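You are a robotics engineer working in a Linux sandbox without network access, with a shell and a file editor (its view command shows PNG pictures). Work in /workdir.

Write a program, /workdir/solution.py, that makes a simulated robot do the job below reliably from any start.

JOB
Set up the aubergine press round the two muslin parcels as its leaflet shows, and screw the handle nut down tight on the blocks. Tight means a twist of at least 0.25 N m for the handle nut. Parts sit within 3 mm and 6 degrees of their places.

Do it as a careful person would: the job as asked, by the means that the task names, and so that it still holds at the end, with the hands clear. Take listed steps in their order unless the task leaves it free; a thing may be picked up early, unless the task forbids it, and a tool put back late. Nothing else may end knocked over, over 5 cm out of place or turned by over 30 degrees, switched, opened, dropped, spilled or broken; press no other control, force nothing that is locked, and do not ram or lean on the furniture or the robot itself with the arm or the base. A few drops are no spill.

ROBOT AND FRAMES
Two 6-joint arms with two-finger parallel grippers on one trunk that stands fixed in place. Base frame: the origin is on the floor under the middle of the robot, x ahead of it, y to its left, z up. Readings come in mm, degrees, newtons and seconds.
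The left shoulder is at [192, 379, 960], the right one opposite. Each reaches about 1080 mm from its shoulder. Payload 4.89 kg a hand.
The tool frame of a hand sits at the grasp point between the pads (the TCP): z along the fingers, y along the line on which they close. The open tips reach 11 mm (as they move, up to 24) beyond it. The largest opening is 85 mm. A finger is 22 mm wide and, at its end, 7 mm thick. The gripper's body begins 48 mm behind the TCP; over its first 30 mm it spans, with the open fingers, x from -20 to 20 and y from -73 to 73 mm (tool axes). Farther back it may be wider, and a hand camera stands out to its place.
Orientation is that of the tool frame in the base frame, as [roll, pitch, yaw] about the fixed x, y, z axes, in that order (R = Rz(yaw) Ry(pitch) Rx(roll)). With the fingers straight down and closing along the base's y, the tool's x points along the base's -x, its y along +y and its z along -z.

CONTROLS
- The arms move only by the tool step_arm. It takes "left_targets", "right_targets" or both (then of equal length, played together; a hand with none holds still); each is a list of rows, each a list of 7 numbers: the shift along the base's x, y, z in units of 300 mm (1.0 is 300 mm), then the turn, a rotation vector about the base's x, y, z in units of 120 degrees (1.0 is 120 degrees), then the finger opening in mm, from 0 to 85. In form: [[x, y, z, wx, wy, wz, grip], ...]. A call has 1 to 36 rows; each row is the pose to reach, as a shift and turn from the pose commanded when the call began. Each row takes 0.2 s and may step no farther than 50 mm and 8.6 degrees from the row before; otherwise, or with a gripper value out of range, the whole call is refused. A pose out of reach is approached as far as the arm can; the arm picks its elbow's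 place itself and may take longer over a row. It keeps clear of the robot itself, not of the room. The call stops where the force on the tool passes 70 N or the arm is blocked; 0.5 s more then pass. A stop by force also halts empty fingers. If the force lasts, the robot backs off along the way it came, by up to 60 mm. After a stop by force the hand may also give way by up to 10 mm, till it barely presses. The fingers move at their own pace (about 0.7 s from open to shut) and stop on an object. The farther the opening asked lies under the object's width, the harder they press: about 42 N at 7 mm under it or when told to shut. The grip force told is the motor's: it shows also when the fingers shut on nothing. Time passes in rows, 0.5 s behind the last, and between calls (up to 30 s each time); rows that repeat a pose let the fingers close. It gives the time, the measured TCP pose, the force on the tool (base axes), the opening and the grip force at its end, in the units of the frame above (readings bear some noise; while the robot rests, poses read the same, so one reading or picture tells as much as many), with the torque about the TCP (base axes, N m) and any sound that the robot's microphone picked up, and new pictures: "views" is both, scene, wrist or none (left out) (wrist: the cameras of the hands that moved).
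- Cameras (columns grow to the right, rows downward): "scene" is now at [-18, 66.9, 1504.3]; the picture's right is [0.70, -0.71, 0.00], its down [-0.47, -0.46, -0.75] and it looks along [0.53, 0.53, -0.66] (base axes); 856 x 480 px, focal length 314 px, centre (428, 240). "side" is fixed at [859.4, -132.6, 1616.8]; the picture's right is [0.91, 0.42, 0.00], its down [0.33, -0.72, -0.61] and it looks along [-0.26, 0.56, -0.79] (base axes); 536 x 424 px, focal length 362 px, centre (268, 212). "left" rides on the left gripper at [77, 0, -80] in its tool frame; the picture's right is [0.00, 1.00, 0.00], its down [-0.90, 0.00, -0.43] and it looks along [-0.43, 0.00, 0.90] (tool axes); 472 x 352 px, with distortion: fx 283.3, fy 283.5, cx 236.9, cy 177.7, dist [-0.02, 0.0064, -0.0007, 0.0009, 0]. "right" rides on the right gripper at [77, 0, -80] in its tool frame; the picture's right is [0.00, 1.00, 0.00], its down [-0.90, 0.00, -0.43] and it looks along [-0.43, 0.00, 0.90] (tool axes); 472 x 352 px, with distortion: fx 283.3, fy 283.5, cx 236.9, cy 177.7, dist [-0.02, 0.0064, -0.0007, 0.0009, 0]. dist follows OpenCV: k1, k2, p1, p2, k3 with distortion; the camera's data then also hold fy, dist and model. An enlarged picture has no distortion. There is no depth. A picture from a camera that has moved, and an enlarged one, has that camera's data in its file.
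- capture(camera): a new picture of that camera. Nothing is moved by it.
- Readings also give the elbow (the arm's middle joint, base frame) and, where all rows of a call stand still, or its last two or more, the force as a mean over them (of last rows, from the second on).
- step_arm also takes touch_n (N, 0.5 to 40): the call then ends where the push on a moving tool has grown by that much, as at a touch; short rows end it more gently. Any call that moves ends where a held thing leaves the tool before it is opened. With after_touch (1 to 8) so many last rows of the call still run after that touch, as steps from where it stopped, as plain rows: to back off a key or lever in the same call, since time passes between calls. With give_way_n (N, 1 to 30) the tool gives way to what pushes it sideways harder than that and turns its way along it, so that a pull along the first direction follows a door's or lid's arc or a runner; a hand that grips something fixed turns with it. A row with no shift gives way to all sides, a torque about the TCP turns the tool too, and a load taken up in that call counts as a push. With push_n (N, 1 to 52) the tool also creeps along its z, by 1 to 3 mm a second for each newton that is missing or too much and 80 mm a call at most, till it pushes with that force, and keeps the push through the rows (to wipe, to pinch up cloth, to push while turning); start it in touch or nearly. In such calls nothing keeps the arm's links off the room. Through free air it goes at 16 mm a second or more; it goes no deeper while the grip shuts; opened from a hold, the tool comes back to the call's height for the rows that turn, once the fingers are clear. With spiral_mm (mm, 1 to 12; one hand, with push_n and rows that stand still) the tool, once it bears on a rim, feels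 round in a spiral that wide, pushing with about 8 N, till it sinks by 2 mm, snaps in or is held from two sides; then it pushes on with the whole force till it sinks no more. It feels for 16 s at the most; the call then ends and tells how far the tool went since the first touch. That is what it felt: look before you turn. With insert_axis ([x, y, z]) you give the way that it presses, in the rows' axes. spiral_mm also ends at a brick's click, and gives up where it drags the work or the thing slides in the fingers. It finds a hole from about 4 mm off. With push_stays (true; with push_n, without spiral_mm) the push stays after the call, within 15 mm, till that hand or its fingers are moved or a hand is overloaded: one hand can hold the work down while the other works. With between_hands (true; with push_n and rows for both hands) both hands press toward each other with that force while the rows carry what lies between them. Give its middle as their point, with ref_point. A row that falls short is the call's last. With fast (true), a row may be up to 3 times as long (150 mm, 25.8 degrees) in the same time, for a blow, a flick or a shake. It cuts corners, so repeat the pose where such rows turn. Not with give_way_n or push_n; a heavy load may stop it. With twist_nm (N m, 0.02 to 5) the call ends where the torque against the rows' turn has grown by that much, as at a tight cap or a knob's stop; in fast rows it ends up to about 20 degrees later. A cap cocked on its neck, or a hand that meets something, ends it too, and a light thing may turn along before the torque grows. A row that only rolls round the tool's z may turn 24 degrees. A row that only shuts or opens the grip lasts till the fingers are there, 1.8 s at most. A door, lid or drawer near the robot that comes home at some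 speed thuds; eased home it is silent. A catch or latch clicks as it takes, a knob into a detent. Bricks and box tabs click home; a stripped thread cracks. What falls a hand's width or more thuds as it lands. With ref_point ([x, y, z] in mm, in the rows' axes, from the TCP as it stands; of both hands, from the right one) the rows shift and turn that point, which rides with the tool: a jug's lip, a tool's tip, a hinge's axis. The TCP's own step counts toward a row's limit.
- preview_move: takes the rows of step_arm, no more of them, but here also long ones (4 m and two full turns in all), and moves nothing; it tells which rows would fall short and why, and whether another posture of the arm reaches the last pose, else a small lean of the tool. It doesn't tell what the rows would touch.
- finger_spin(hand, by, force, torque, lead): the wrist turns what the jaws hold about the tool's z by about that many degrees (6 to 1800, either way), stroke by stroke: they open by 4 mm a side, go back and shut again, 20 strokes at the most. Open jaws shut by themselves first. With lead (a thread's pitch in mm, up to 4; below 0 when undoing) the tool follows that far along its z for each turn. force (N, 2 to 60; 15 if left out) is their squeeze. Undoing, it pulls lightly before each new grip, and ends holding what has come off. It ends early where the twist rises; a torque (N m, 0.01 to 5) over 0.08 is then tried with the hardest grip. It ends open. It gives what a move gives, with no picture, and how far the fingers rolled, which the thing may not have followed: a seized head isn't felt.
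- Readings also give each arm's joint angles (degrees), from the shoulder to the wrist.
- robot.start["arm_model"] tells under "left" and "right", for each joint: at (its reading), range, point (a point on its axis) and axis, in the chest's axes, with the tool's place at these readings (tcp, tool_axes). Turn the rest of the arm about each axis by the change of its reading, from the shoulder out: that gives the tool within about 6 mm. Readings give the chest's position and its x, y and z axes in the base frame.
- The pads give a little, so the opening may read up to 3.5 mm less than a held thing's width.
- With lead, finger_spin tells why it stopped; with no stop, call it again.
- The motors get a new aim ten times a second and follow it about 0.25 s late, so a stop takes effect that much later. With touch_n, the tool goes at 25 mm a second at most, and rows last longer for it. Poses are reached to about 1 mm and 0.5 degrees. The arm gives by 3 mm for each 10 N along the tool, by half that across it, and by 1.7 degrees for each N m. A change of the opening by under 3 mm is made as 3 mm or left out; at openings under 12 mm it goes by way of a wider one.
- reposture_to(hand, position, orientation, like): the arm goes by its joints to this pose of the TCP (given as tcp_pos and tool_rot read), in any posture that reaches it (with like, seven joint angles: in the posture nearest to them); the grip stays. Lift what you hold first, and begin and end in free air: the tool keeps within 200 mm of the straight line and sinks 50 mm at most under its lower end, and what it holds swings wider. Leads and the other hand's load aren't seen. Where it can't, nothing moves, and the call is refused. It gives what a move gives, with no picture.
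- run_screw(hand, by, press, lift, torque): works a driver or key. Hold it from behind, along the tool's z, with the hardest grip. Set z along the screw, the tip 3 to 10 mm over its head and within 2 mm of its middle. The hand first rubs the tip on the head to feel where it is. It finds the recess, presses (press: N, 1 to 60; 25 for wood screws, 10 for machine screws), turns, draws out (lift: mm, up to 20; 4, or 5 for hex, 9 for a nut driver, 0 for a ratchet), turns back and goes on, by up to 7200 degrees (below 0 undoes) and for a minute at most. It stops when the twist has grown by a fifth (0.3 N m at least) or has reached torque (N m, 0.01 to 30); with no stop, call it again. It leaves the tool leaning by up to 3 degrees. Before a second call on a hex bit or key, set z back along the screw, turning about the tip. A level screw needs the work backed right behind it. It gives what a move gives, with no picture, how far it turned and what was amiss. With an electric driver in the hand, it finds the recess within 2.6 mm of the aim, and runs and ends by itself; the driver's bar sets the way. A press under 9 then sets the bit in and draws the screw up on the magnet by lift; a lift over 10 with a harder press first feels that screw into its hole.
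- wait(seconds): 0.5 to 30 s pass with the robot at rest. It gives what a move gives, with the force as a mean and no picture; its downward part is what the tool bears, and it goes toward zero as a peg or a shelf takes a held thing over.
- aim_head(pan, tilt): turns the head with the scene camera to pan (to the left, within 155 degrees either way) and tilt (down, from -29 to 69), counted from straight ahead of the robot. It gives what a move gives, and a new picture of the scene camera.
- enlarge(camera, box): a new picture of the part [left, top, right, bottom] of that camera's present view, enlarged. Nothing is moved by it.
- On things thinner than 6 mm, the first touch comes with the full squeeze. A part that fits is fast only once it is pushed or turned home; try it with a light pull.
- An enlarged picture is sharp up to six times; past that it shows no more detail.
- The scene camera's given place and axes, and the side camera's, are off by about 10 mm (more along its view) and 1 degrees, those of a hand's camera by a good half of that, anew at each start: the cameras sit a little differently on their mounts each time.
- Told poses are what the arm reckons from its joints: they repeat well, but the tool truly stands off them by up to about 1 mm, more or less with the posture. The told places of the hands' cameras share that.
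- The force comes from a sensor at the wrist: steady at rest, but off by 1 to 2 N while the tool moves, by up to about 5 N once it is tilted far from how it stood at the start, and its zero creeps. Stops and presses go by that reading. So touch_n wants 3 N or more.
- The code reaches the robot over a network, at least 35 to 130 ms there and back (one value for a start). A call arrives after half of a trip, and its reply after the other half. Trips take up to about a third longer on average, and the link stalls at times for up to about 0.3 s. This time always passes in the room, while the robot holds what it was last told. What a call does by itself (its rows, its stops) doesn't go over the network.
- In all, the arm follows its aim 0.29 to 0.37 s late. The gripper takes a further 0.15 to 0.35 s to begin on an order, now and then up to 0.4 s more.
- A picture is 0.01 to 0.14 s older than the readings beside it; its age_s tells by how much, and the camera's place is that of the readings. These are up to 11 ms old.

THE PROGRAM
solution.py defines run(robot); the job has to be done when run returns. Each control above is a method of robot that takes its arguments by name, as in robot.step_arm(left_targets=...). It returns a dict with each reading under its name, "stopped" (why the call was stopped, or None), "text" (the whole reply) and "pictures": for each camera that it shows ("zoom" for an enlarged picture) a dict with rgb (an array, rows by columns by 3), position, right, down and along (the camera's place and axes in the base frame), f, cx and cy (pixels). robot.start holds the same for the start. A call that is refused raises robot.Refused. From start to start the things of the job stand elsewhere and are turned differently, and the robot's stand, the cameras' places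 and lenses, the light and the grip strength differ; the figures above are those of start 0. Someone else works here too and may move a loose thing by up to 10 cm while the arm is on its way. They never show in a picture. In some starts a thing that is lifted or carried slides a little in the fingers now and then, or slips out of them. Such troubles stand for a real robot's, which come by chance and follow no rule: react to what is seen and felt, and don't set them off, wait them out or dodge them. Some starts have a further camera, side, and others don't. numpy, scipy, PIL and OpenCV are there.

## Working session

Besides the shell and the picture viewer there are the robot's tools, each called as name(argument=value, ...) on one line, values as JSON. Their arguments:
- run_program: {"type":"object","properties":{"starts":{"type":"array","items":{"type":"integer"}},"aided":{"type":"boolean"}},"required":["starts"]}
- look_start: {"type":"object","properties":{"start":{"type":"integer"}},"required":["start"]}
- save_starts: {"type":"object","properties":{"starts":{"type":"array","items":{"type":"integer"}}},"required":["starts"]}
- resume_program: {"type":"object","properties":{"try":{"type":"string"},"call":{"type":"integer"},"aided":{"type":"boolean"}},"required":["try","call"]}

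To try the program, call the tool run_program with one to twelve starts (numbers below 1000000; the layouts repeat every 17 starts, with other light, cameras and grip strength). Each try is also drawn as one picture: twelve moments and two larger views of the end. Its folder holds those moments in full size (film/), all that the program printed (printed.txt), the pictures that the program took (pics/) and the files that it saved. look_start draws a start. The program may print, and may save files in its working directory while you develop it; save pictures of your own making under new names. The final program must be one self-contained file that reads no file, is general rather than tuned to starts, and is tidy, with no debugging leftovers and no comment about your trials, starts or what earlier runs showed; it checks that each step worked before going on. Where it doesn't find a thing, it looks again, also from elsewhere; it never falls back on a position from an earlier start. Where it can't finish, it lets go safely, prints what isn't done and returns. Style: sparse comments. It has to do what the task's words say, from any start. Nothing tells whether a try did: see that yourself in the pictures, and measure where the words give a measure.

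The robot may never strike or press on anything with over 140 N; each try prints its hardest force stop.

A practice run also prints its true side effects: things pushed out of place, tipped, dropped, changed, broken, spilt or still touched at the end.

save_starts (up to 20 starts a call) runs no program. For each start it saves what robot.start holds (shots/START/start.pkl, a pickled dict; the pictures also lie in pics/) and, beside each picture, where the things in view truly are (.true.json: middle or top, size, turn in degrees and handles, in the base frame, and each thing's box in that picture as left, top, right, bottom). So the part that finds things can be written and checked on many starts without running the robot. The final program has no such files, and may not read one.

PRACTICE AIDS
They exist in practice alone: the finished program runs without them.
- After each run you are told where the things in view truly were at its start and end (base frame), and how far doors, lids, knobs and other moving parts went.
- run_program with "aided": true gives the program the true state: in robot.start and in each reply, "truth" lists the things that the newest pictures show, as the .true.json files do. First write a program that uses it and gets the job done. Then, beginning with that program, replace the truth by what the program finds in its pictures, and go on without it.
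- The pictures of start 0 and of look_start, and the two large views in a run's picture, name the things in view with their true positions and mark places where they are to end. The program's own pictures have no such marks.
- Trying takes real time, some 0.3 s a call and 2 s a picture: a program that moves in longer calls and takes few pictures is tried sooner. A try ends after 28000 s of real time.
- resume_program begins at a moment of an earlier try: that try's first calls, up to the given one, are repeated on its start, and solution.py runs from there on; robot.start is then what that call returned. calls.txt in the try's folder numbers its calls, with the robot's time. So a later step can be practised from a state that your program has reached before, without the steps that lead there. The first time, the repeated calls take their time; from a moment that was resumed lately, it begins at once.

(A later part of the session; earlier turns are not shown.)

```bash
cd /workdir; wc -l src/*.py; ls dev; cat dev/build.sh; cat dev/rec.py; cat dev/hook_drop.py
```

```text
  290 src/a_shapes.py
  192 src/b_vision.py
  252 src/c_search.py
  208 src/d_arm.py
  182 src/e_grasps.py
  715 src/f_job.py
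 1839 total
P16.pkl
P16b.pkl
P16c.pkl
build.sh
c16.pkl
cal.pkl
ch.py
ck.py
dv.py
e1.py
e18.py
e2.py
e3.py
ed.py
g1.py
g2.py
g3.py
g4.py
g5.py
g6.py
g7.py
hook_drop.py
ih.py
lay.py
lg.sh
mont.py
mv.py
old_b_tail.py
q.py
rec.py
res.sh
s0.txt
s1.txt
sg.py
sim.py
sl.py
sol.py
src_015
src_017
src_019
src_old
t1.py
t2.py
t3.py
t4.py
t5.py
t6.py
t7.py
t8.py
t9.py
t_all.py
t_rev.py
ta.py
tc.py
tf.py
tp.py
trim.py
ts.py
tt.py
v0.py
x0.py
x1.py
x2.py
x3.py
x4.py
x5.py
z1.py
z2.py
z3.py
z4.py
z5.py
z6.py
z7.py
#!/bin/bash
# build.sh [extra test file]
cd /workdir; cat src/[a-y]_*.py > dev/sol.py; cat dev/sol.py $1 > solution.py


import pickle, time as _time
from PIL import Image
class Rec:
    """Dev wrapper: records pictures."""
    def __init__(s,r): s.r=r; s.Refused=r.Refused; s.start=r.start; s.pics=[]; s.tag=''; s.last=r.start; s.n=0; s.logs=[]; s.k=0; s.calls=[]; s.t0=_time.time()
    def __getattr__(s,k):
        f=getattr(s.r,k)
        def g(**kw):
            s.n+=1
            if _time.time()-s.t0>CAP: raise TimeoutError('dev cap')
            o=f(**kw)
            if 'left_tcp_pos' in o: s.last=o
            s.calls.append((s.n,k,kw,{a:b for a,b in o.items() if a not in('pictures','truth')}))
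            if o.get('truth'): s.truth=o['truth']
            if o.get('stopped') and 'as much as was asked' not in o['stopped']: log('  STOP',o['stopped'][:150])
            if k not in('capture','enlarge'):
                snd=[l for l in o['text'].split('\n') if 'sound' in l.lower() or 'heard' in l.lower()]
                if snd: log('  SOUND',*snd)
            else:
                c=kw['camera']; s.pics.append(dict(pic=list(o['pictures'].values())[0],cam=c,tag=s.tag,n=s.n,wide=k=='capture' and c in HANDS,truth=o.get('truth'),w=s.last.get(c+'_gripper_width')))
            return o
        return g
    def save(s,**extra):
        pickle.dump(dict(pics=s.pics,logs=s.logs,calls=s.calls,**extra),open('rec.pkl','wb'))
np.set_printoptions(precision=2,suppress=True,linewidth=200)
def pl(b): return '%s(%.1f,%.1f,%.1f|%.1f lean %.1f)'%(b.shape.name,*b.middle,heading(b.pose[:,0]),lean(b.pose))
SH={s.name:s for s in (PAN,ROOM,LEAFLET,STAVE,HOOP,PARCEL,BOARD,BLOCK,NUT)}
def pk(b): return b and (b.shape.name,b.pose.copy())
def unpk(t): return t and Body(SH[t[0]],t[1])
def draw(v,bodies,k=1,col=(0,255,0)):
    im=cv2.resize(v.rgb.astype(np.uint8),None,fx=k,fy=k,interpolation=cv2.INTER_CUBIC)
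    for b in bodies:
        e=moved_edges(b.pose,b.shape.edges); e=e[facing(e,v.pose[:3,3])[0]]
        e=e[v.shows(e[:,:3],[o for o in bodies if o.shape is not LEAFLET])]
        for u in (v.project(e[:,:3])[0]+.5)*k-.5: cv2.circle(im,(int(u[0]*16),int(u[1]*16)),9,col,-1,cv2.LINE_AA,4)
    return im
REC=None
def log(tag,*a,view=None,bodies=()):
    o=[pl(x) if isinstance(x,Body) else '%.2f'%x if isinstance(x,(float,np.floating)) else x[:24] if isinstance(x,str) and x.startswith('stopped in row') and tag!='  STOP' else x for x in a]
    with open('log.txt','a') as f: print('%4d %4.0fs'%(REC.n,REC.last['time']),tag,*o,file=f)
    if view is not None:
        REC.logs.append(dict(tag=tag,n=REC.n,pic=len(REC.pics)-1,bodies=[pk(b) for b in bodies]))
        Image.fromarray(draw(view,bodies)).save('v%04d_%s.jpg'%(REC.n,tag.split()[0]),quality=92)
def checkpoint(J):
    pickle.dump(dict(n=REC.n,start={x:REC.start[x] for x in REC.start if x!='truth'},pan=pk(J.pan),fixtures=[pk(b) for b in J.fixtures],loose=[pk(b) for b in J.loose],built={k:pk(b) for k,b in J.built.items()},
        arms=[(a.mount,a.cast,a.calibrated,a.opening) for a in J.arms],st={a:getattr(J,a) for a in('frame','surveyed','refuted','doubts')},homes=[pk(b) for b in J.homes],
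        views=[(p['pic'],p['cam'],p['w']) for p in REC.pics if p.get('wide')][-9:]),open('ck%04d.pkl'%REC.n,'wb'))
    log('=== ck',len(J.built))
def restore(robot,path):
    global REC
    D=pickle.load(open(path,'rb'))
    REC=Rec(robot); REC.start=D['start']; REC.n=D['n']; J=Job(REC); REC.last=D['start']
    J.pan=unpk(D['pan']); J.fixtures=[unpk(b) for b in D.get('fixtures') or [D['leaflet']]]; J.loose=[unpk(b) for b in D['loose']]; J.built={k:unpk(b) for k,b in D['built'].items()}
    J.__dict__.update(D['st']); J.homes=[unpk(b) for b in D.get('homes') or [t for t in D['loose'] if t[0]!='stave']]
    r=REC.wait(seconds=0.5)
    for a,t in zip(J.arms,D['arms']): a.mount,a.cast,a.calibrated,a.opening=t; a.read(r)
    A={a.name:a for a in J.arms}
    J.views=[View(p,A[c].mount,w,A[c].cast) for p,c,w in D['views']]
    REC.pics=[dict(pic=p,cam=c,w=w,wide=True,n=0,tag='',truth=None) for p,c,w in D['views']]
    return J
def judge(T):
    p=[t for t in T if 'pan' in t['name']]
    if not p: return 'no pan'
    P=at(*p[0]['centre'][:2],TABLE,p[0]['yaw'])@shift(0,8.5,0); o={}
    S=[t['centre'][:2] for t in T if 'stave' in t['name'] and norm(t['centre'][:2]-P[:2,3])<58]
    if len(S)==8: P[:2,3]=np.mean(S,0)
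    N={'muslin parcel':(PARCEL,(0,25.7,26)),'basket stave':(STAVE,(0,0,50)),'steel hoop':(HOOP,(0,0,8.7)),'half board':(BOARD,(0,26.6,13)),'pressing block':(BLOCK,(0,0,12)),'handle nut':(NUT,(0,0,18.25))}
    for t in T:
        if t['name'] in N:
            sh,c=N[t['name']]; G=[P@g for s in STEPS if s.shape is sh for g in s.places]
            if sh is PARCEL: G=[g@shift(0,-1.6,0) for g in G]
            if sh is NUT: G=[P@shift(z=NUT_SEAT)]
            d=min(norm(apply(g,c)-t['centre']) for g in G)
            a=0 if sh in ROUND else min(abs(wrap(heading(g[:,0])-t['yaw'],sh.period)) for g in G if norm(apply(g,c)-t['centre'])<d+.1)
            o.setdefault(sh.name[:6],[]).append('%.1f/%.0f'%(d,max(a,min(t['tilt'],180-t['tilt']))))
    return '; '.join('%s x%d %.1f/%d'%(k,len(v),max(float(x.split('/')[0]) for x in v),max(int(x.split('/')[1]) for x in v)) for k,v in o.items())
def drive(J):
    import traceback
    try:
        t=J.work()
        try:
            a=min(J.ready,key=lambda a:norm((a.pose-J.pan.pose)[:3,3])); a.rise(60); REC.truth=None; v=a.look(apply(J.pan.pose,prism(arc(100),0,150))); log('end',view=v,bodies=[J.pan,*J.built.values()])
            if REC.truth: print(judge(REC.truth)); log('JUDGE',judge(REC.truth))
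        except Exception as e: print('judge',repr(e))
        J.finish()
        print('tight' if J.tight else 'NOT DONE %s'%t,len(J.built),'t=%.0f'%REC.last['time'],[l.split('TROUBLE')[1].strip()[:44] for l in open('log.txt') if 'TROUBLE' in l])
    except Exception: print(traceback.format_exc()[-900:])
    finally: REC.save(arms={a.name:(a.mount,a.cast) for a in J.arms})
def run(robot):
    global REC
    if RESUME: return drive(restore(robot,RESUME))
    REC=Rec(robot); drive(Job(REC))
RESUME=None; CAP=1800

# practice only: lets parts fall to exercise the recovery
_travel=Arm.travel
RND=None; DROPPED=Counter()
def travel(self,target,obstacles,opening=None):
    global RND
    RND=RND or np.random.default_rng(int(abs(REC.start['left_tcp_pos'][0])*10+REC.start['pictures']['scene']['f']*100)+SEED)
    sh=self.load and self.load.shape
    if sh and DROPPED[sh]<QUOTA.get(sh,0) and RND.random()<CHANCE.get(sh,.6):
        DROPPED[sh]+=1
        poses=[self.pose]
        for t in self.route(target,obstacles): poses+=self.between(poses[-1],t)
        poses+=poses[-1:]*5; i=int(RND.uniform(0,1)*(len(poses)-5)); o=self.opening
        self.play(poses[:max(i-1,1)]); self.play(poses[max(i-1,1):i+5],min(85,self.width+8)); self.grip(o)
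        log('DROP',sh.name,i,len(poses)-5,self.held)
        raise Trouble('forced drop')
    _travel(self,target,obstacles,opening)
Arm.travel=travel
SEED=0
QUOTA={PARCEL:1,STAVE:3,HOOP:0,BOARD:1,BLOCK:1,NUT:1}
CHANCE={STAVE:.35}
```

```bash
cd /workdir; cat src/a_shapes.py src/b_vision.py
```

```text
"""Sets up the aubergine press in the leaflet's order and tightens its handle nut.

Lengths are in mm, angles in degrees, poses are 4x4 matrices in the base frame.
"""
from collections import Counter, namedtuple
from functools import cached_property, lru_cache
from itertools import islice, product

import cv2
import numpy as np
from numpy.linalg import inv, norm
from scipy.ndimage import gaussian_filter, maximum_filter
from scipy.optimize import least_squares, linear_sum_assignment
from scipy.spatial import ConvexHull
from scipy.spatial.transform import Rotation

TABLE, TRAY = 740.0, 745.0
HANDS = ("left", "right")
UP = np.array([0.0, 0.0, 1.0])


class Trouble(Exception):
    """A step went wrong; it may be tried again after a fresh look at the spot."""

    def __init__(self, message, spot=None):
        super().__init__(message)
        self.spot = spot


class Lost(Trouble):
    def __init__(self, body):
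        super().__init__(f"the {body.shape.name} isn't where it was", body.middle)


# ---------------------------------------------------------------- poses

def shift(x=0.0, y=0.0, z=0.0):
    pose = np.eye(4)
    pose[:3, 3] = x, y, z
    return pose


def turn(x=0.0, y=0.0, z=0.0):
    pose = np.eye(4)
    pose[:3, :3] = Rotation.from_rotvec([x, y, z], degrees=True).as_matrix()
    return pose


def at(x, y, z, yaw=0.0):
    return shift(x, y, z) @ turn(z=yaw)


def twist(six):
    return shift(*six[:3]) @ turn(*six[3:])


def untwist(pose):
    return np.r_[pose[:3, 3], Rotation.from_matrix(pose[:3, :3]).as_rotvec(degrees=True)]


def apply(pose, points):
    return np.asarray(points, float) @ pose[:3, :3].T + pose[:3, 3]


def raised(pose, height):
    return shift(z=height) @ pose


def wrap(angle, period=360.0):
    return (angle + period / 2) % period - period / 2


def heading(vector):
    return np.degrees(np.arctan2(vector[1], vector[0]))


def lean(pose):
    return np.degrees(np.arccos(min(1.0, abs(pose[2, 2]))))


DOWN = turn(y=180)


# ---------------------------------------------------------------- shapes

def line(a, b, faces=(UP, UP), smooth=False, step=3.0):
    """Edge samples; a row holds point, tangent, both face normals and a flag for rounded edges."""
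    a, b = np.array(a, float), np.array(b, float)
    count = int(np.clip(round(norm(b - a) / step), 1, 24))
    points = a + np.outer((np.arange(count) + 0.5) / count, b - a)
    return np.c_[points, np.tile(np.r_[(b - a) / norm(b - a), faces[0], faces[1], smooth], (count, 1))]


def arc(radius, count=24, start=0.0, end=360.0):
    angles = np.radians(np.linspace(start, end, count, endpoint=end - start < 360))
    return radius * np.c_[np.cos(angles), np.sin(angles)]


def rectangle(x0, x1, y0, y1):
    return np.array([(x0, y0), (x1, y0), (x1, y1), (x0, y1)], float)


def outline(corners, z):
    return np.vstack([line((*a, z), (*b, z)) for a, b in zip(corners, np.roll(corners, -1, 0))])


def circle(radius, z, face=1, wall=0):
    """The round edge between a level face that looks up or down and a wall that looks out or in."""
    count = int(np.clip(2 * radius, 16, 96))
    edges = outline(arc(radius / np.cos(np.pi / count), count), z)
    edges[:, 6:9], edges[:, 9:12] = face * UP, wall * edges[:, :3] * (1, 1, 0) / radius
    return edges


def prism(corners, z0, z1):
    return np.array([(x, y, z) for x, y in corners for z in (z0, z1)])


def box(x0, x1, y0, y1, z0, z1):
    return prism(rectangle(x0, x1, y0, y1), z0, z1)


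def segment(radius, flat, trim=0.0):
    """A disc's part beyond y = flat, with its two tips cut off by trim."""
    start = np.degrees(np.arcsin(flat / radius)) + trim
    corners = arc(radius, 17, start, 180 - start)
    return np.vstack([corners, [(x, flat) for x in corners[[-1, 0], 0]]]) if trim else corners


def moved_edges(pose, edges):
    vectors = edges[:, 3:12].reshape(-1, 3, 3) @ pose[:3, :3].T
    return np.c_[apply(pose, edges[:, :3]), vectors.reshape(-1, 9), edges[:, 12]]


def convex(points):
    """Face planes and edge samples of the points' convex hull."""
    hull = ConvexHull(points)
    edges = []
    for i, neighbours in enumerate(hull.neighbors):
        for k, j in enumerate(neighbours):
            faces = hull.equations[[i, j], :3]
            if j > i and faces[0] @ faces[1] < 0.9999:
                a, b = points[np.delete(hull.simplices[i], k)]
                edges.append(line(a, b, faces, faces[0] @ faces[1] > 0.68))
    return np.unique(hull.equations.round(4) + 0.0, axis=0), np.vstack(edges)


class Shape:
    """A union of convex pieces, with the edges that a camera can find on it.

    It looks the same after a turn by period; tint is its colour's difference from the table's.
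    """

    def __init__(self, name, pieces, edges=None, marks=(), period=360, tint=None):
        planes, own = zip(*map(convex, pieces))
        self.name, self.period, self.tint = name, period, tint
        self.planes = np.vstack(planes)
        self.first = np.cumsum([0] + [len(p) for p in planes[:-1]])
        self.corners = np.vstack(pieces)
        self.points = np.vstack([self.corners] + [e[:, :3] for e in own] + [p.mean(0) for p in pieces])
        self.edges = np.vstack([*(own if edges is None else edges), *marks])
        self.middle = (self.corners.min(0) + self.corners.max(0)) / 2
        self.radius = norm(self.corners - self.middle, axis=1).max()

    @cached_property
    def core(self):
        """Points spread through the shape's inside."""
        points = np.random.default_rng(0).uniform(self.corners.min(0), self.corners.max(0), (3000, 3))
        return points[self.distance(points) < -1.5][:40]

    def distance(self, points):
        heights = points @ self.planes[:, :3].T + self.planes[:, 3]
        return np.maximum.reduceat(heights, self.first, axis=1).min(1)

    def hides(self, points, eye):
        near = points @ self.planes[:, :3].T + self.planes[:, 3] + 0.25
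        rate = self.planes[:, :3] @ eye + self.planes[:, 3] + 0.25 - near + 1e-9
        cross = -near / rate
        enter = np.maximum.reduceat(np.where(rate < 0, cross, 0), self.first, axis=1)
        leave = np.minimum.reduceat(np.where(rate > 0, cross, 1), self.first, axis=1)
        return (np.maximum(enter, 0) < np.minimum(leave, 1)).any(1)


class Body:
    def __init__(self, shape, pose):
        self.shape, self.pose = shape, pose

    @property
    def middle(self):
        return apply(self.pose, self.shape.middle)

    @property
    def heights(self):
        z = apply(self.pose, self.shape.corners)[:, 2]
        return z.min(), z.max()

    def distance(self, points):
        return self.shape.distance(apply(inv(self.pose), points))

    def overlap(self, others):
        """The share of the body that lies inside the others."""
        core = apply(self.pose, self.shape.core)
        return np.any([other.distance(core) < 0 for other in others], axis=0).mean()

    def gap(self, other, limit=30.0):
        """A lower bound of the distance between two bodies, at most limit."""
        gap = limit
        if norm(self.middle - other.middle) < self.shape.radius + other.shape.radius + limit:
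            for a, b in ((self, other), (other, self)):
                points = apply(inv(a.pose) @ b.pose, b.shape.points)
                low, high = a.shape.corners.min(0) - limit, a.shape.corners.max(0) + limit
                points = points[((points > low) & (points < high)).all(1)]
                if len(points):
                    gap = min(gap, a.shape.distance(points).min())
        return gap


# Heights over the pan's foot, and the radii of the slots and of the blocks' seats.
SLOT_FLOOR, PLATFORM, SPINDLE_TOP = 11.5, 25.5, 146.0
SLOT_RADIUS, SEAT_OFFSET = 54.25, 17.6


def pan_shape():
    spindle = prism(arc(5.9), PLATFORM, SPINDLE_TOP - 1)
    slot = np.vstack([outline(rectangle(47.6, 60.9, -16.7, 16.7), PLATFORM),
                      line((64.3, -16.7, PLATFORM), (64.3, 16.7, PLATFORM)),
                      line((64.3, 16.7, PLATFORM), (57.3, 33.7, PLATFORM))])
    rod = convex(spindle)[1]
    edges = [moved_edges(turn(z=a), slot) for a in range(0, 360, 45)]
    edges += [circle(86.3, 26.8), rod[(rod[:, 12] > 0) & (rod[:, 2] > 40)]]
    edges += [line((-45, y, PLATFORM + 7), (45, y, PLATFORM + 7)) for y in (-2.9, 2.9)]
    return Shape("pan", [prism(arc(86.5), 0, PLATFORM), box(-45, 45, -3, 3, PLATFORM, PLATFORM + 7),
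                         spindle, box(-11, 11, -103, -86, 16, PLATFORM)], edges, period=45, tint=(78, -14))


def hoop_shape():
    pieces = [prism(np.vstack([arc(52, 2, a, a + 22.5), arc(67, 3, a, a + 22.5)]), 0, 19)
              for a in np.arange(0, 360, 22.5)]
    edges = [circle(66.1, 19, 1, 1), circle(51.4, 19, 1, -1), circle(66.8, 0, -1, 1)]
    return Shape("hoop", pieces, edges, period=5, tint=(10, -9))


def nut_shape():
    ball = np.vstack([prism(arc(7.5 * np.cos(a), 12), -7.5 * np.sin(a), 7.5 * np.sin(a)) for a in (0.3, 0.8, 1.3)])
    bar = apply(shift(z=26) @ turn(y=90), prism(arc(5, 16), -43, 43))
    flange = np.vstack([prism(arc(28, 32), 0, 3), prism(arc(14, 32), 0, 8)])
    hub = prism(arc(14, 32), 0, 36.5)
    return Shape("handle nut", [hub, flange, bar, ball + (48, 0, 26), ball + (-48, 0, 26)],
                 marks=[circle(6.1, 36.5)], period=180, tint=(78, -14))


def parcel_shape():
    layers = ((4.4, 0), (1.3, 1.3), (0, 4.4), (0, 49.4), (0.75, 51.1), (2.5, 51.9))
    points = [(x, y, z) for inset, z in layers for x, y in segment(43.2 - inset, 7.6 + inset, 9.7)]
    return Shape("parcel", [np.array(points)], tint=(18, -21))


PAN, HOOP, NUT, PARCEL = pan_shape(), hoop_shape(), nut_shape(), parcel_shape()
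STAVE = Shape("stave", [box(-16, 16, -6, 6, 0, 100)], period=180, tint=(31, -42))
BLOCK = Shape("block", [box(-10, 10, -36, 36, 0, 24)], period=180, tint=(50, -39))
BOARD = Shape("half board", [prism(segment(45.6, 7.6), 0, 9.5), box(-32, 32, 18.6, 30.6, 9.5, 22)]
              + [box(a, b, 18.6, 30.6, 22, 26) for a, b in ((-32, -29), (-6.2, 6.2), (29, 32))], tint=(29, -44))
LEAFLET = Shape("leaflet", [np.array([(x, y, z) for x in (-225, 225) for y, z in ((-12, 0), (142, 268), (200, 0))], float)])
# What bounds the table, in a frame over its middle line, FRONT behind its front edge.
HALF_WIDTH, FRONT = 665, 190
ROOM = Shape("room", [box(HALF_WIDTH, 900, -1500, 800, -700, 1500), box(-900, -HALF_WIDTH, -1500, 800, -700, 400),
                      box(-900, 900, 480, 800, -700, 1500), box(-700, 700, 300, 500, 0, 160)])


def tip_reach(opening):
    """How far the fingertips stand beyond the TCP."""
    return 11 + 0.925 * (np.sqrt(57.15 ** 2 - (opening / 2 - 4.9) ** 2) - 43.05)


@lru_cache(maxsize=None)
def gripper(opening):
    half, tip = opening / 2, tip_reach(opening)
    knee = 68 + 0.06 * opening
    links = [(11, rectangle(half, half + 6.7, tip - 37.5, tip)),
             (8, rectangle(half + 6.5, half + 12.5, tip - 40, tip - 6)),
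             (13.5, np.array([(1.5, -38), (13, -38), (30, -46), (33, -52), (24, -58), (1.5, -48)]) + (half, tip)),
             (15, [(half + 33, tip - 50), (half + 20, tip - 56), (38, -95), (knee, -68 - opening / 4), (knee, -100)]),
             (19.5, [(half + 2, tip - 41), (half + 14, tip - 41), (half + 14, tip - 49), (7, -77), (19, -77)])]
    pieces = [np.array([(x, side * y, z) for x in (-width, width) for y, z in corners], float)
              for side in (-1, 1) for width, corners in links]
    pieces += [box(-20, 20, -40, 40, -98, -48), prism(arc(44, 8), -200, -95),
               box(-60, -36, -20, 20, -122, -78), box(60, 104, -18, 18, -113, -70)]
    shape = Shape("gripper", pieces)
    shape.fingers = Shape("fingers", pieces[:11])
    return shape


# ---------------------------------------------------------------- pictures

CAMERA = shift(77, 0, -80) @ turn(y=-25.5) @ turn(z=90)
HAND_PICTURE, HAND_FOCAL = np.array([472, 352]), 283.0


def camera_pose(picture):
    axes = np.array([picture["right"], picture["down"], picture["along"]]).T
    pose = shift(*picture["position"])
    pose[:3, :3] = Rotation.from_matrix(axes).as_matrix()
    return pose


def sample(image, pixels):
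    flat = pixels.reshape(-1, pixels.shape[-2], 2).astype(np.float32)
    values = cv2.remap(image, flat, None, cv2.INTER_LINEAR, borderMode=cv2.BORDER_REPLICATE)
    return values.reshape(pixels.shape[:-1] + image.shape[2:])


class View:
    """A picture with its camera; mount is how far that sits off its told place, cast the table's colour in it."""

    def __init__(self, picture, mount=np.eye(4), opening=None, cast=(-12, 10)):
        rgb, self.cast = picture["rgb"], cast
        self.f, self.centre = picture["f"], np.array([picture["cx"], picture["cy"]]) - 0.5
        if "dist" in picture:
            ideal = np.array([[self.f, 0, self.centre[0]], [0, self.f, self.centre[1]], [0, 0, 1]])
            lens = ideal.copy()
            lens[1, 1] = picture["fy"]
            rgb = cv2.undistort(rgb, lens, np.array(picture["dist"], float), None, ideal)
        self.rgb = cv2.GaussianBlur(rgb.astype(np.float32), (0, 0), 0.7)
        self.tone = 100 * np.sqrt(self.rgb / 255)
        self.size = np.array(rgb.shape[1::-1])
        self.told = camera_pose(picture)
        self.pose = self.told @ mount
        self.tool = self.told @ inv(CAMERA)
        self.screens = [] if opening is None else [Body(gripper(round(opening)).fingers, self.tool)]

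    def project(self, points):
        local = apply(inv(self.pose), points)
        depth = np.maximum(local[..., 2], 1.0)
        return local[..., :2] / depth[..., None] * self.f + self.centre, depth

    def frames(self, points):
        pixels, _ = self.project(points)
        return ((pixels > 4) & (pixels < self.size - 5)).all(-1)

    @cached_property
    def lines(self):
        """The direction of the picture's edges, as complex numbers of twice their angle."""
        square = ((cv2.Sobel(self.tone, -1, 0, 1) - 1j * cv2.Sobel(self.tone, -1, 1, 0)) ** 2).sum(-1) / 64
        return square / (abs(square) + 6)

    def chroma(self, points):
        rgb = sample(self.rgb, self.project(points)[0]) + 1
        return 100 * np.log(rgb[..., ::2] / rgb[..., 1:2])

    def matches(self, points, tint):
        """From 0 to 1: how well the colours at the points agree with a tint."""
        spread = 8 + 0.004 * (tint[0] - 25) ** 2, 8
        return np.exp(-(((self.chroma(points) - self.cast - tint) / spread) ** 2).sum(-1) / 4) * self.frames(points)

    def shows(self, points, bodies=()):
        seen = self.frames(points)
        eye = self.pose[:3, 3]
        for body in [*bodies, *self.screens]:
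            rays = points - eye
            off = norm(np.cross(rays, body.middle - eye), axis=1) / norm(rays, axis=1)
            close = seen & (off < body.shape.radius)
            if close.any():
                local = inv(body.pose)
                seen[close] = ~body.shape.hides(apply(local, points[close]), apply(local, eye))
        return seen


def facing(edges, eye):
    """Which edge samples make a line for this eye, and the directions across them."""
    sight = eye - edges[:, :3]
    a, b = (edges[:, 6:9] * sight).sum(1) > 0, (edges[:, 9:12] * sight).sum(1) > 0
    across = np.cross(sight, edges[:, 3:6])
    return np.where(edges[:, 12] > 0, a != b, a | b) & (norm(across, axis=1) > 0.2 * norm(sight, axis=1)), across


def find_edges(view, body, others, window):
    """Looks across each visible edge of the body for the picture's edge.

    Gives the offsets in mm, their derivatives by the body's twist, and the contrasts.
    """
    edges = moved_edges(body.pose, body.shape.edges)
    keep, across = facing(edges, view.pose[:3, 3])
    keep[keep] = view.shows(edges[keep, :3], [body, *others])
    if not keep.any():
        return np.zeros(0), np.zeros((0, 6)), np.zeros(0)
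    points, across = edges[keep, :3], across[keep] / norm(across[keep], axis=1)[:, None]
    pixels, depth = view.project(points)
    along = view.project(points + edges[keep, 3:6])[0] - pixels
    along /= norm(along, axis=1)[:, None]
    normal = along[:, ::-1] * (-1, 1)
    scale = ((view.project(points + across)[0] - pixels) * normal).sum(1)
    reach = max(1.5, window * view.f / np.median(depth))
    steps = np.arange(-np.ceil(reach) - 1, np.ceil(reach) + 1.1, 0.5)
    comb = pixels[:, None] + steps[None, :, None] * normal[:, None]
    profile = sum(sample(view.tone, comb + k * along[:, None]) for k in (-2, 0, 2)) / 3
    slope = norm(profile[:, 2:] - profile[:, :-2], axis=2)
    left, middle, right = slope[:, :-2], slope[:, 1:-1], slope[:, 2:]
    merit = ((middle > left) & (middle >= right)) * np.sqrt(middle) * np.exp(-(steps[2:-2] / reach) ** 2)
    best = np.arange(len(points)), merit.argmax(1)
    fine = (left - right)[best] / np.minimum((left - 2 * middle + right)[best], -1e-6)
    offsets = (steps[2:-2][best[1]] + 0.25 * np.clip(fine, -1, 1)) / scale
    local = across @ body.pose[:3, :3]
    jacobian = np.c_[local, np.radians(np.cross(body.shape.edges[keep, :3], local))]
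    return offsets, jacobian, middle[best] * (merit[best] > 0)


def normal_equations(view, body, others, window):
    offsets, jacobian, contrast = find_edges(view, body, others, window)
    weights = np.clip(contrast / 4, 0, 1) ** 2 / (1 + (2.5 * offsets / window) ** 2) ** 2
    return jacobian.T * weights @ jacobian, jacobian.T * weights @ offsets


def on_level(body, spread=3.0, yaw=5.0, height=0.02, tilt=0.002):
    """How far a body may be off when it rests on a level surface, as a matrix of twists."""
    return np.kron(np.eye(2), body.pose[:3, :3].T) @ np.diag([spread, spread, height, tilt, tilt, yaw])


def anyhow(body, spread=3.0, angle=5.0):
    """How far a body may be off when it lies at any slant, as a matrix of twists about its middle."""
    freedom = np.diag([spread] * 3 + [angle] * 3)
    freedom[:3, 3:] = np.radians(angle) * np.cross(body.shape.middle, np.eye(3)).T
    return freedom


def in_fingers(body, tool, slide=3.0, swing=3.0):
    """How far a body may be off between a tool's pads, as a matrix of twists."""
    local = inv(body.pose) @ tool
    x, y, z = local[:3, :3].T
    pivot = local[:3, 3] + 15 * z
    slides = [np.r_[axis * size, 0, 0, 0] for axis, size in ((x, slide), (y, 1.0), (z, slide))]
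    turns = [np.r_[np.radians(np.cross(pivot, axis)), axis] * size for axis, size in ((x, 0.2), (y, swing), (z, 0.5))]
    return np.array(slides + turns).T


def fit(body, views, freedom, others=(), windows=(3, 2, 1.5, 1, 1)):
    """Moves the body, within its freedom, until its edges lie on those in the views."""
    start, x = body.pose, np.zeros(freedom.shape[1])
    for window in np.repeat(windows, 2):
        matrix, vector = map(sum, zip(*(normal_equations(v, body, others, window) for v in views)))
        x += np.linalg.solve(freedom.T @ matrix @ freedom + np.eye(len(x)), freedom.T @ vector - x)
        body.pose = start @ twist(freedom @ x)


def support(body, views, others=()):
    """The share of the body's visible edges that the views bear out."""
    hits = total = 0
    for view in views:
        offsets, _, contrast = find_edges(view, body, others, 2.5)
        slack = max(0.7, 0.7 * norm(body.middle - view.pose[:3, 3]) / view.f)
        hits += (np.clip(contrast / 3, 0, 1) * (abs(offsets) < slack)).sum()
        total += len(offsets)
    return hits / max(total, 30)


def best_fit(tries, views, freedom, others=(), windows=(3, 2, 1.5, 1)):
    """Fits each of the bodies, and gives the best support with its body; a tie goes to the first."""
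    for body in tries:
        fit(body, views, freedom(body), others, windows)
    merits = [support(body, views, others) for body in tries]
    best = np.argmax([merits[0] + 0.04, *merits[1:]])
    return merits[best], tries[best]


def slipped(body, tool, view, slides, others=()):
    """The pose of a held body that has plainly slid down or swung between the pads, or None."""
    pads, closing = shift(*apply(tool, (0, 0, 15))), tool[:3, 1]

    def moved(slide, swing):
        return shift(z=-slide) @ pads @ turn(*closing * swing) @ inv(pads) @ body.pose

    def merit(slide, swing):
        tried = Body(body.shape, moved(slide, swing))
        offsets, jacobian, contrast = find_edges(view, tried, others, 2.0)
        weights = (1 - (jacobian[:, :3] @ (closing @ tried.pose[:3, :3])) ** 2) ** 2
        hits = np.clip(contrast / 3, 0, 1) * np.exp(-(offsets / 0.9) ** 2)
        return weights @ hits / (weights.sum() + 1) - 0.008 * abs(swing)

    merits = {move: merit(*move) for move in product(slides, np.arange(-9, 10, 1.5))}
    best = max(merits, key=merits.get)
    still = max(merit(slide, swing) for slide in (-1, 0, 1) for swing in (-0.7, 0, 0.7))
    slipped.info = best, merits[best], still
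    return moved(*best) if merits[best] > max(0.45, still + 0.12) else None
```

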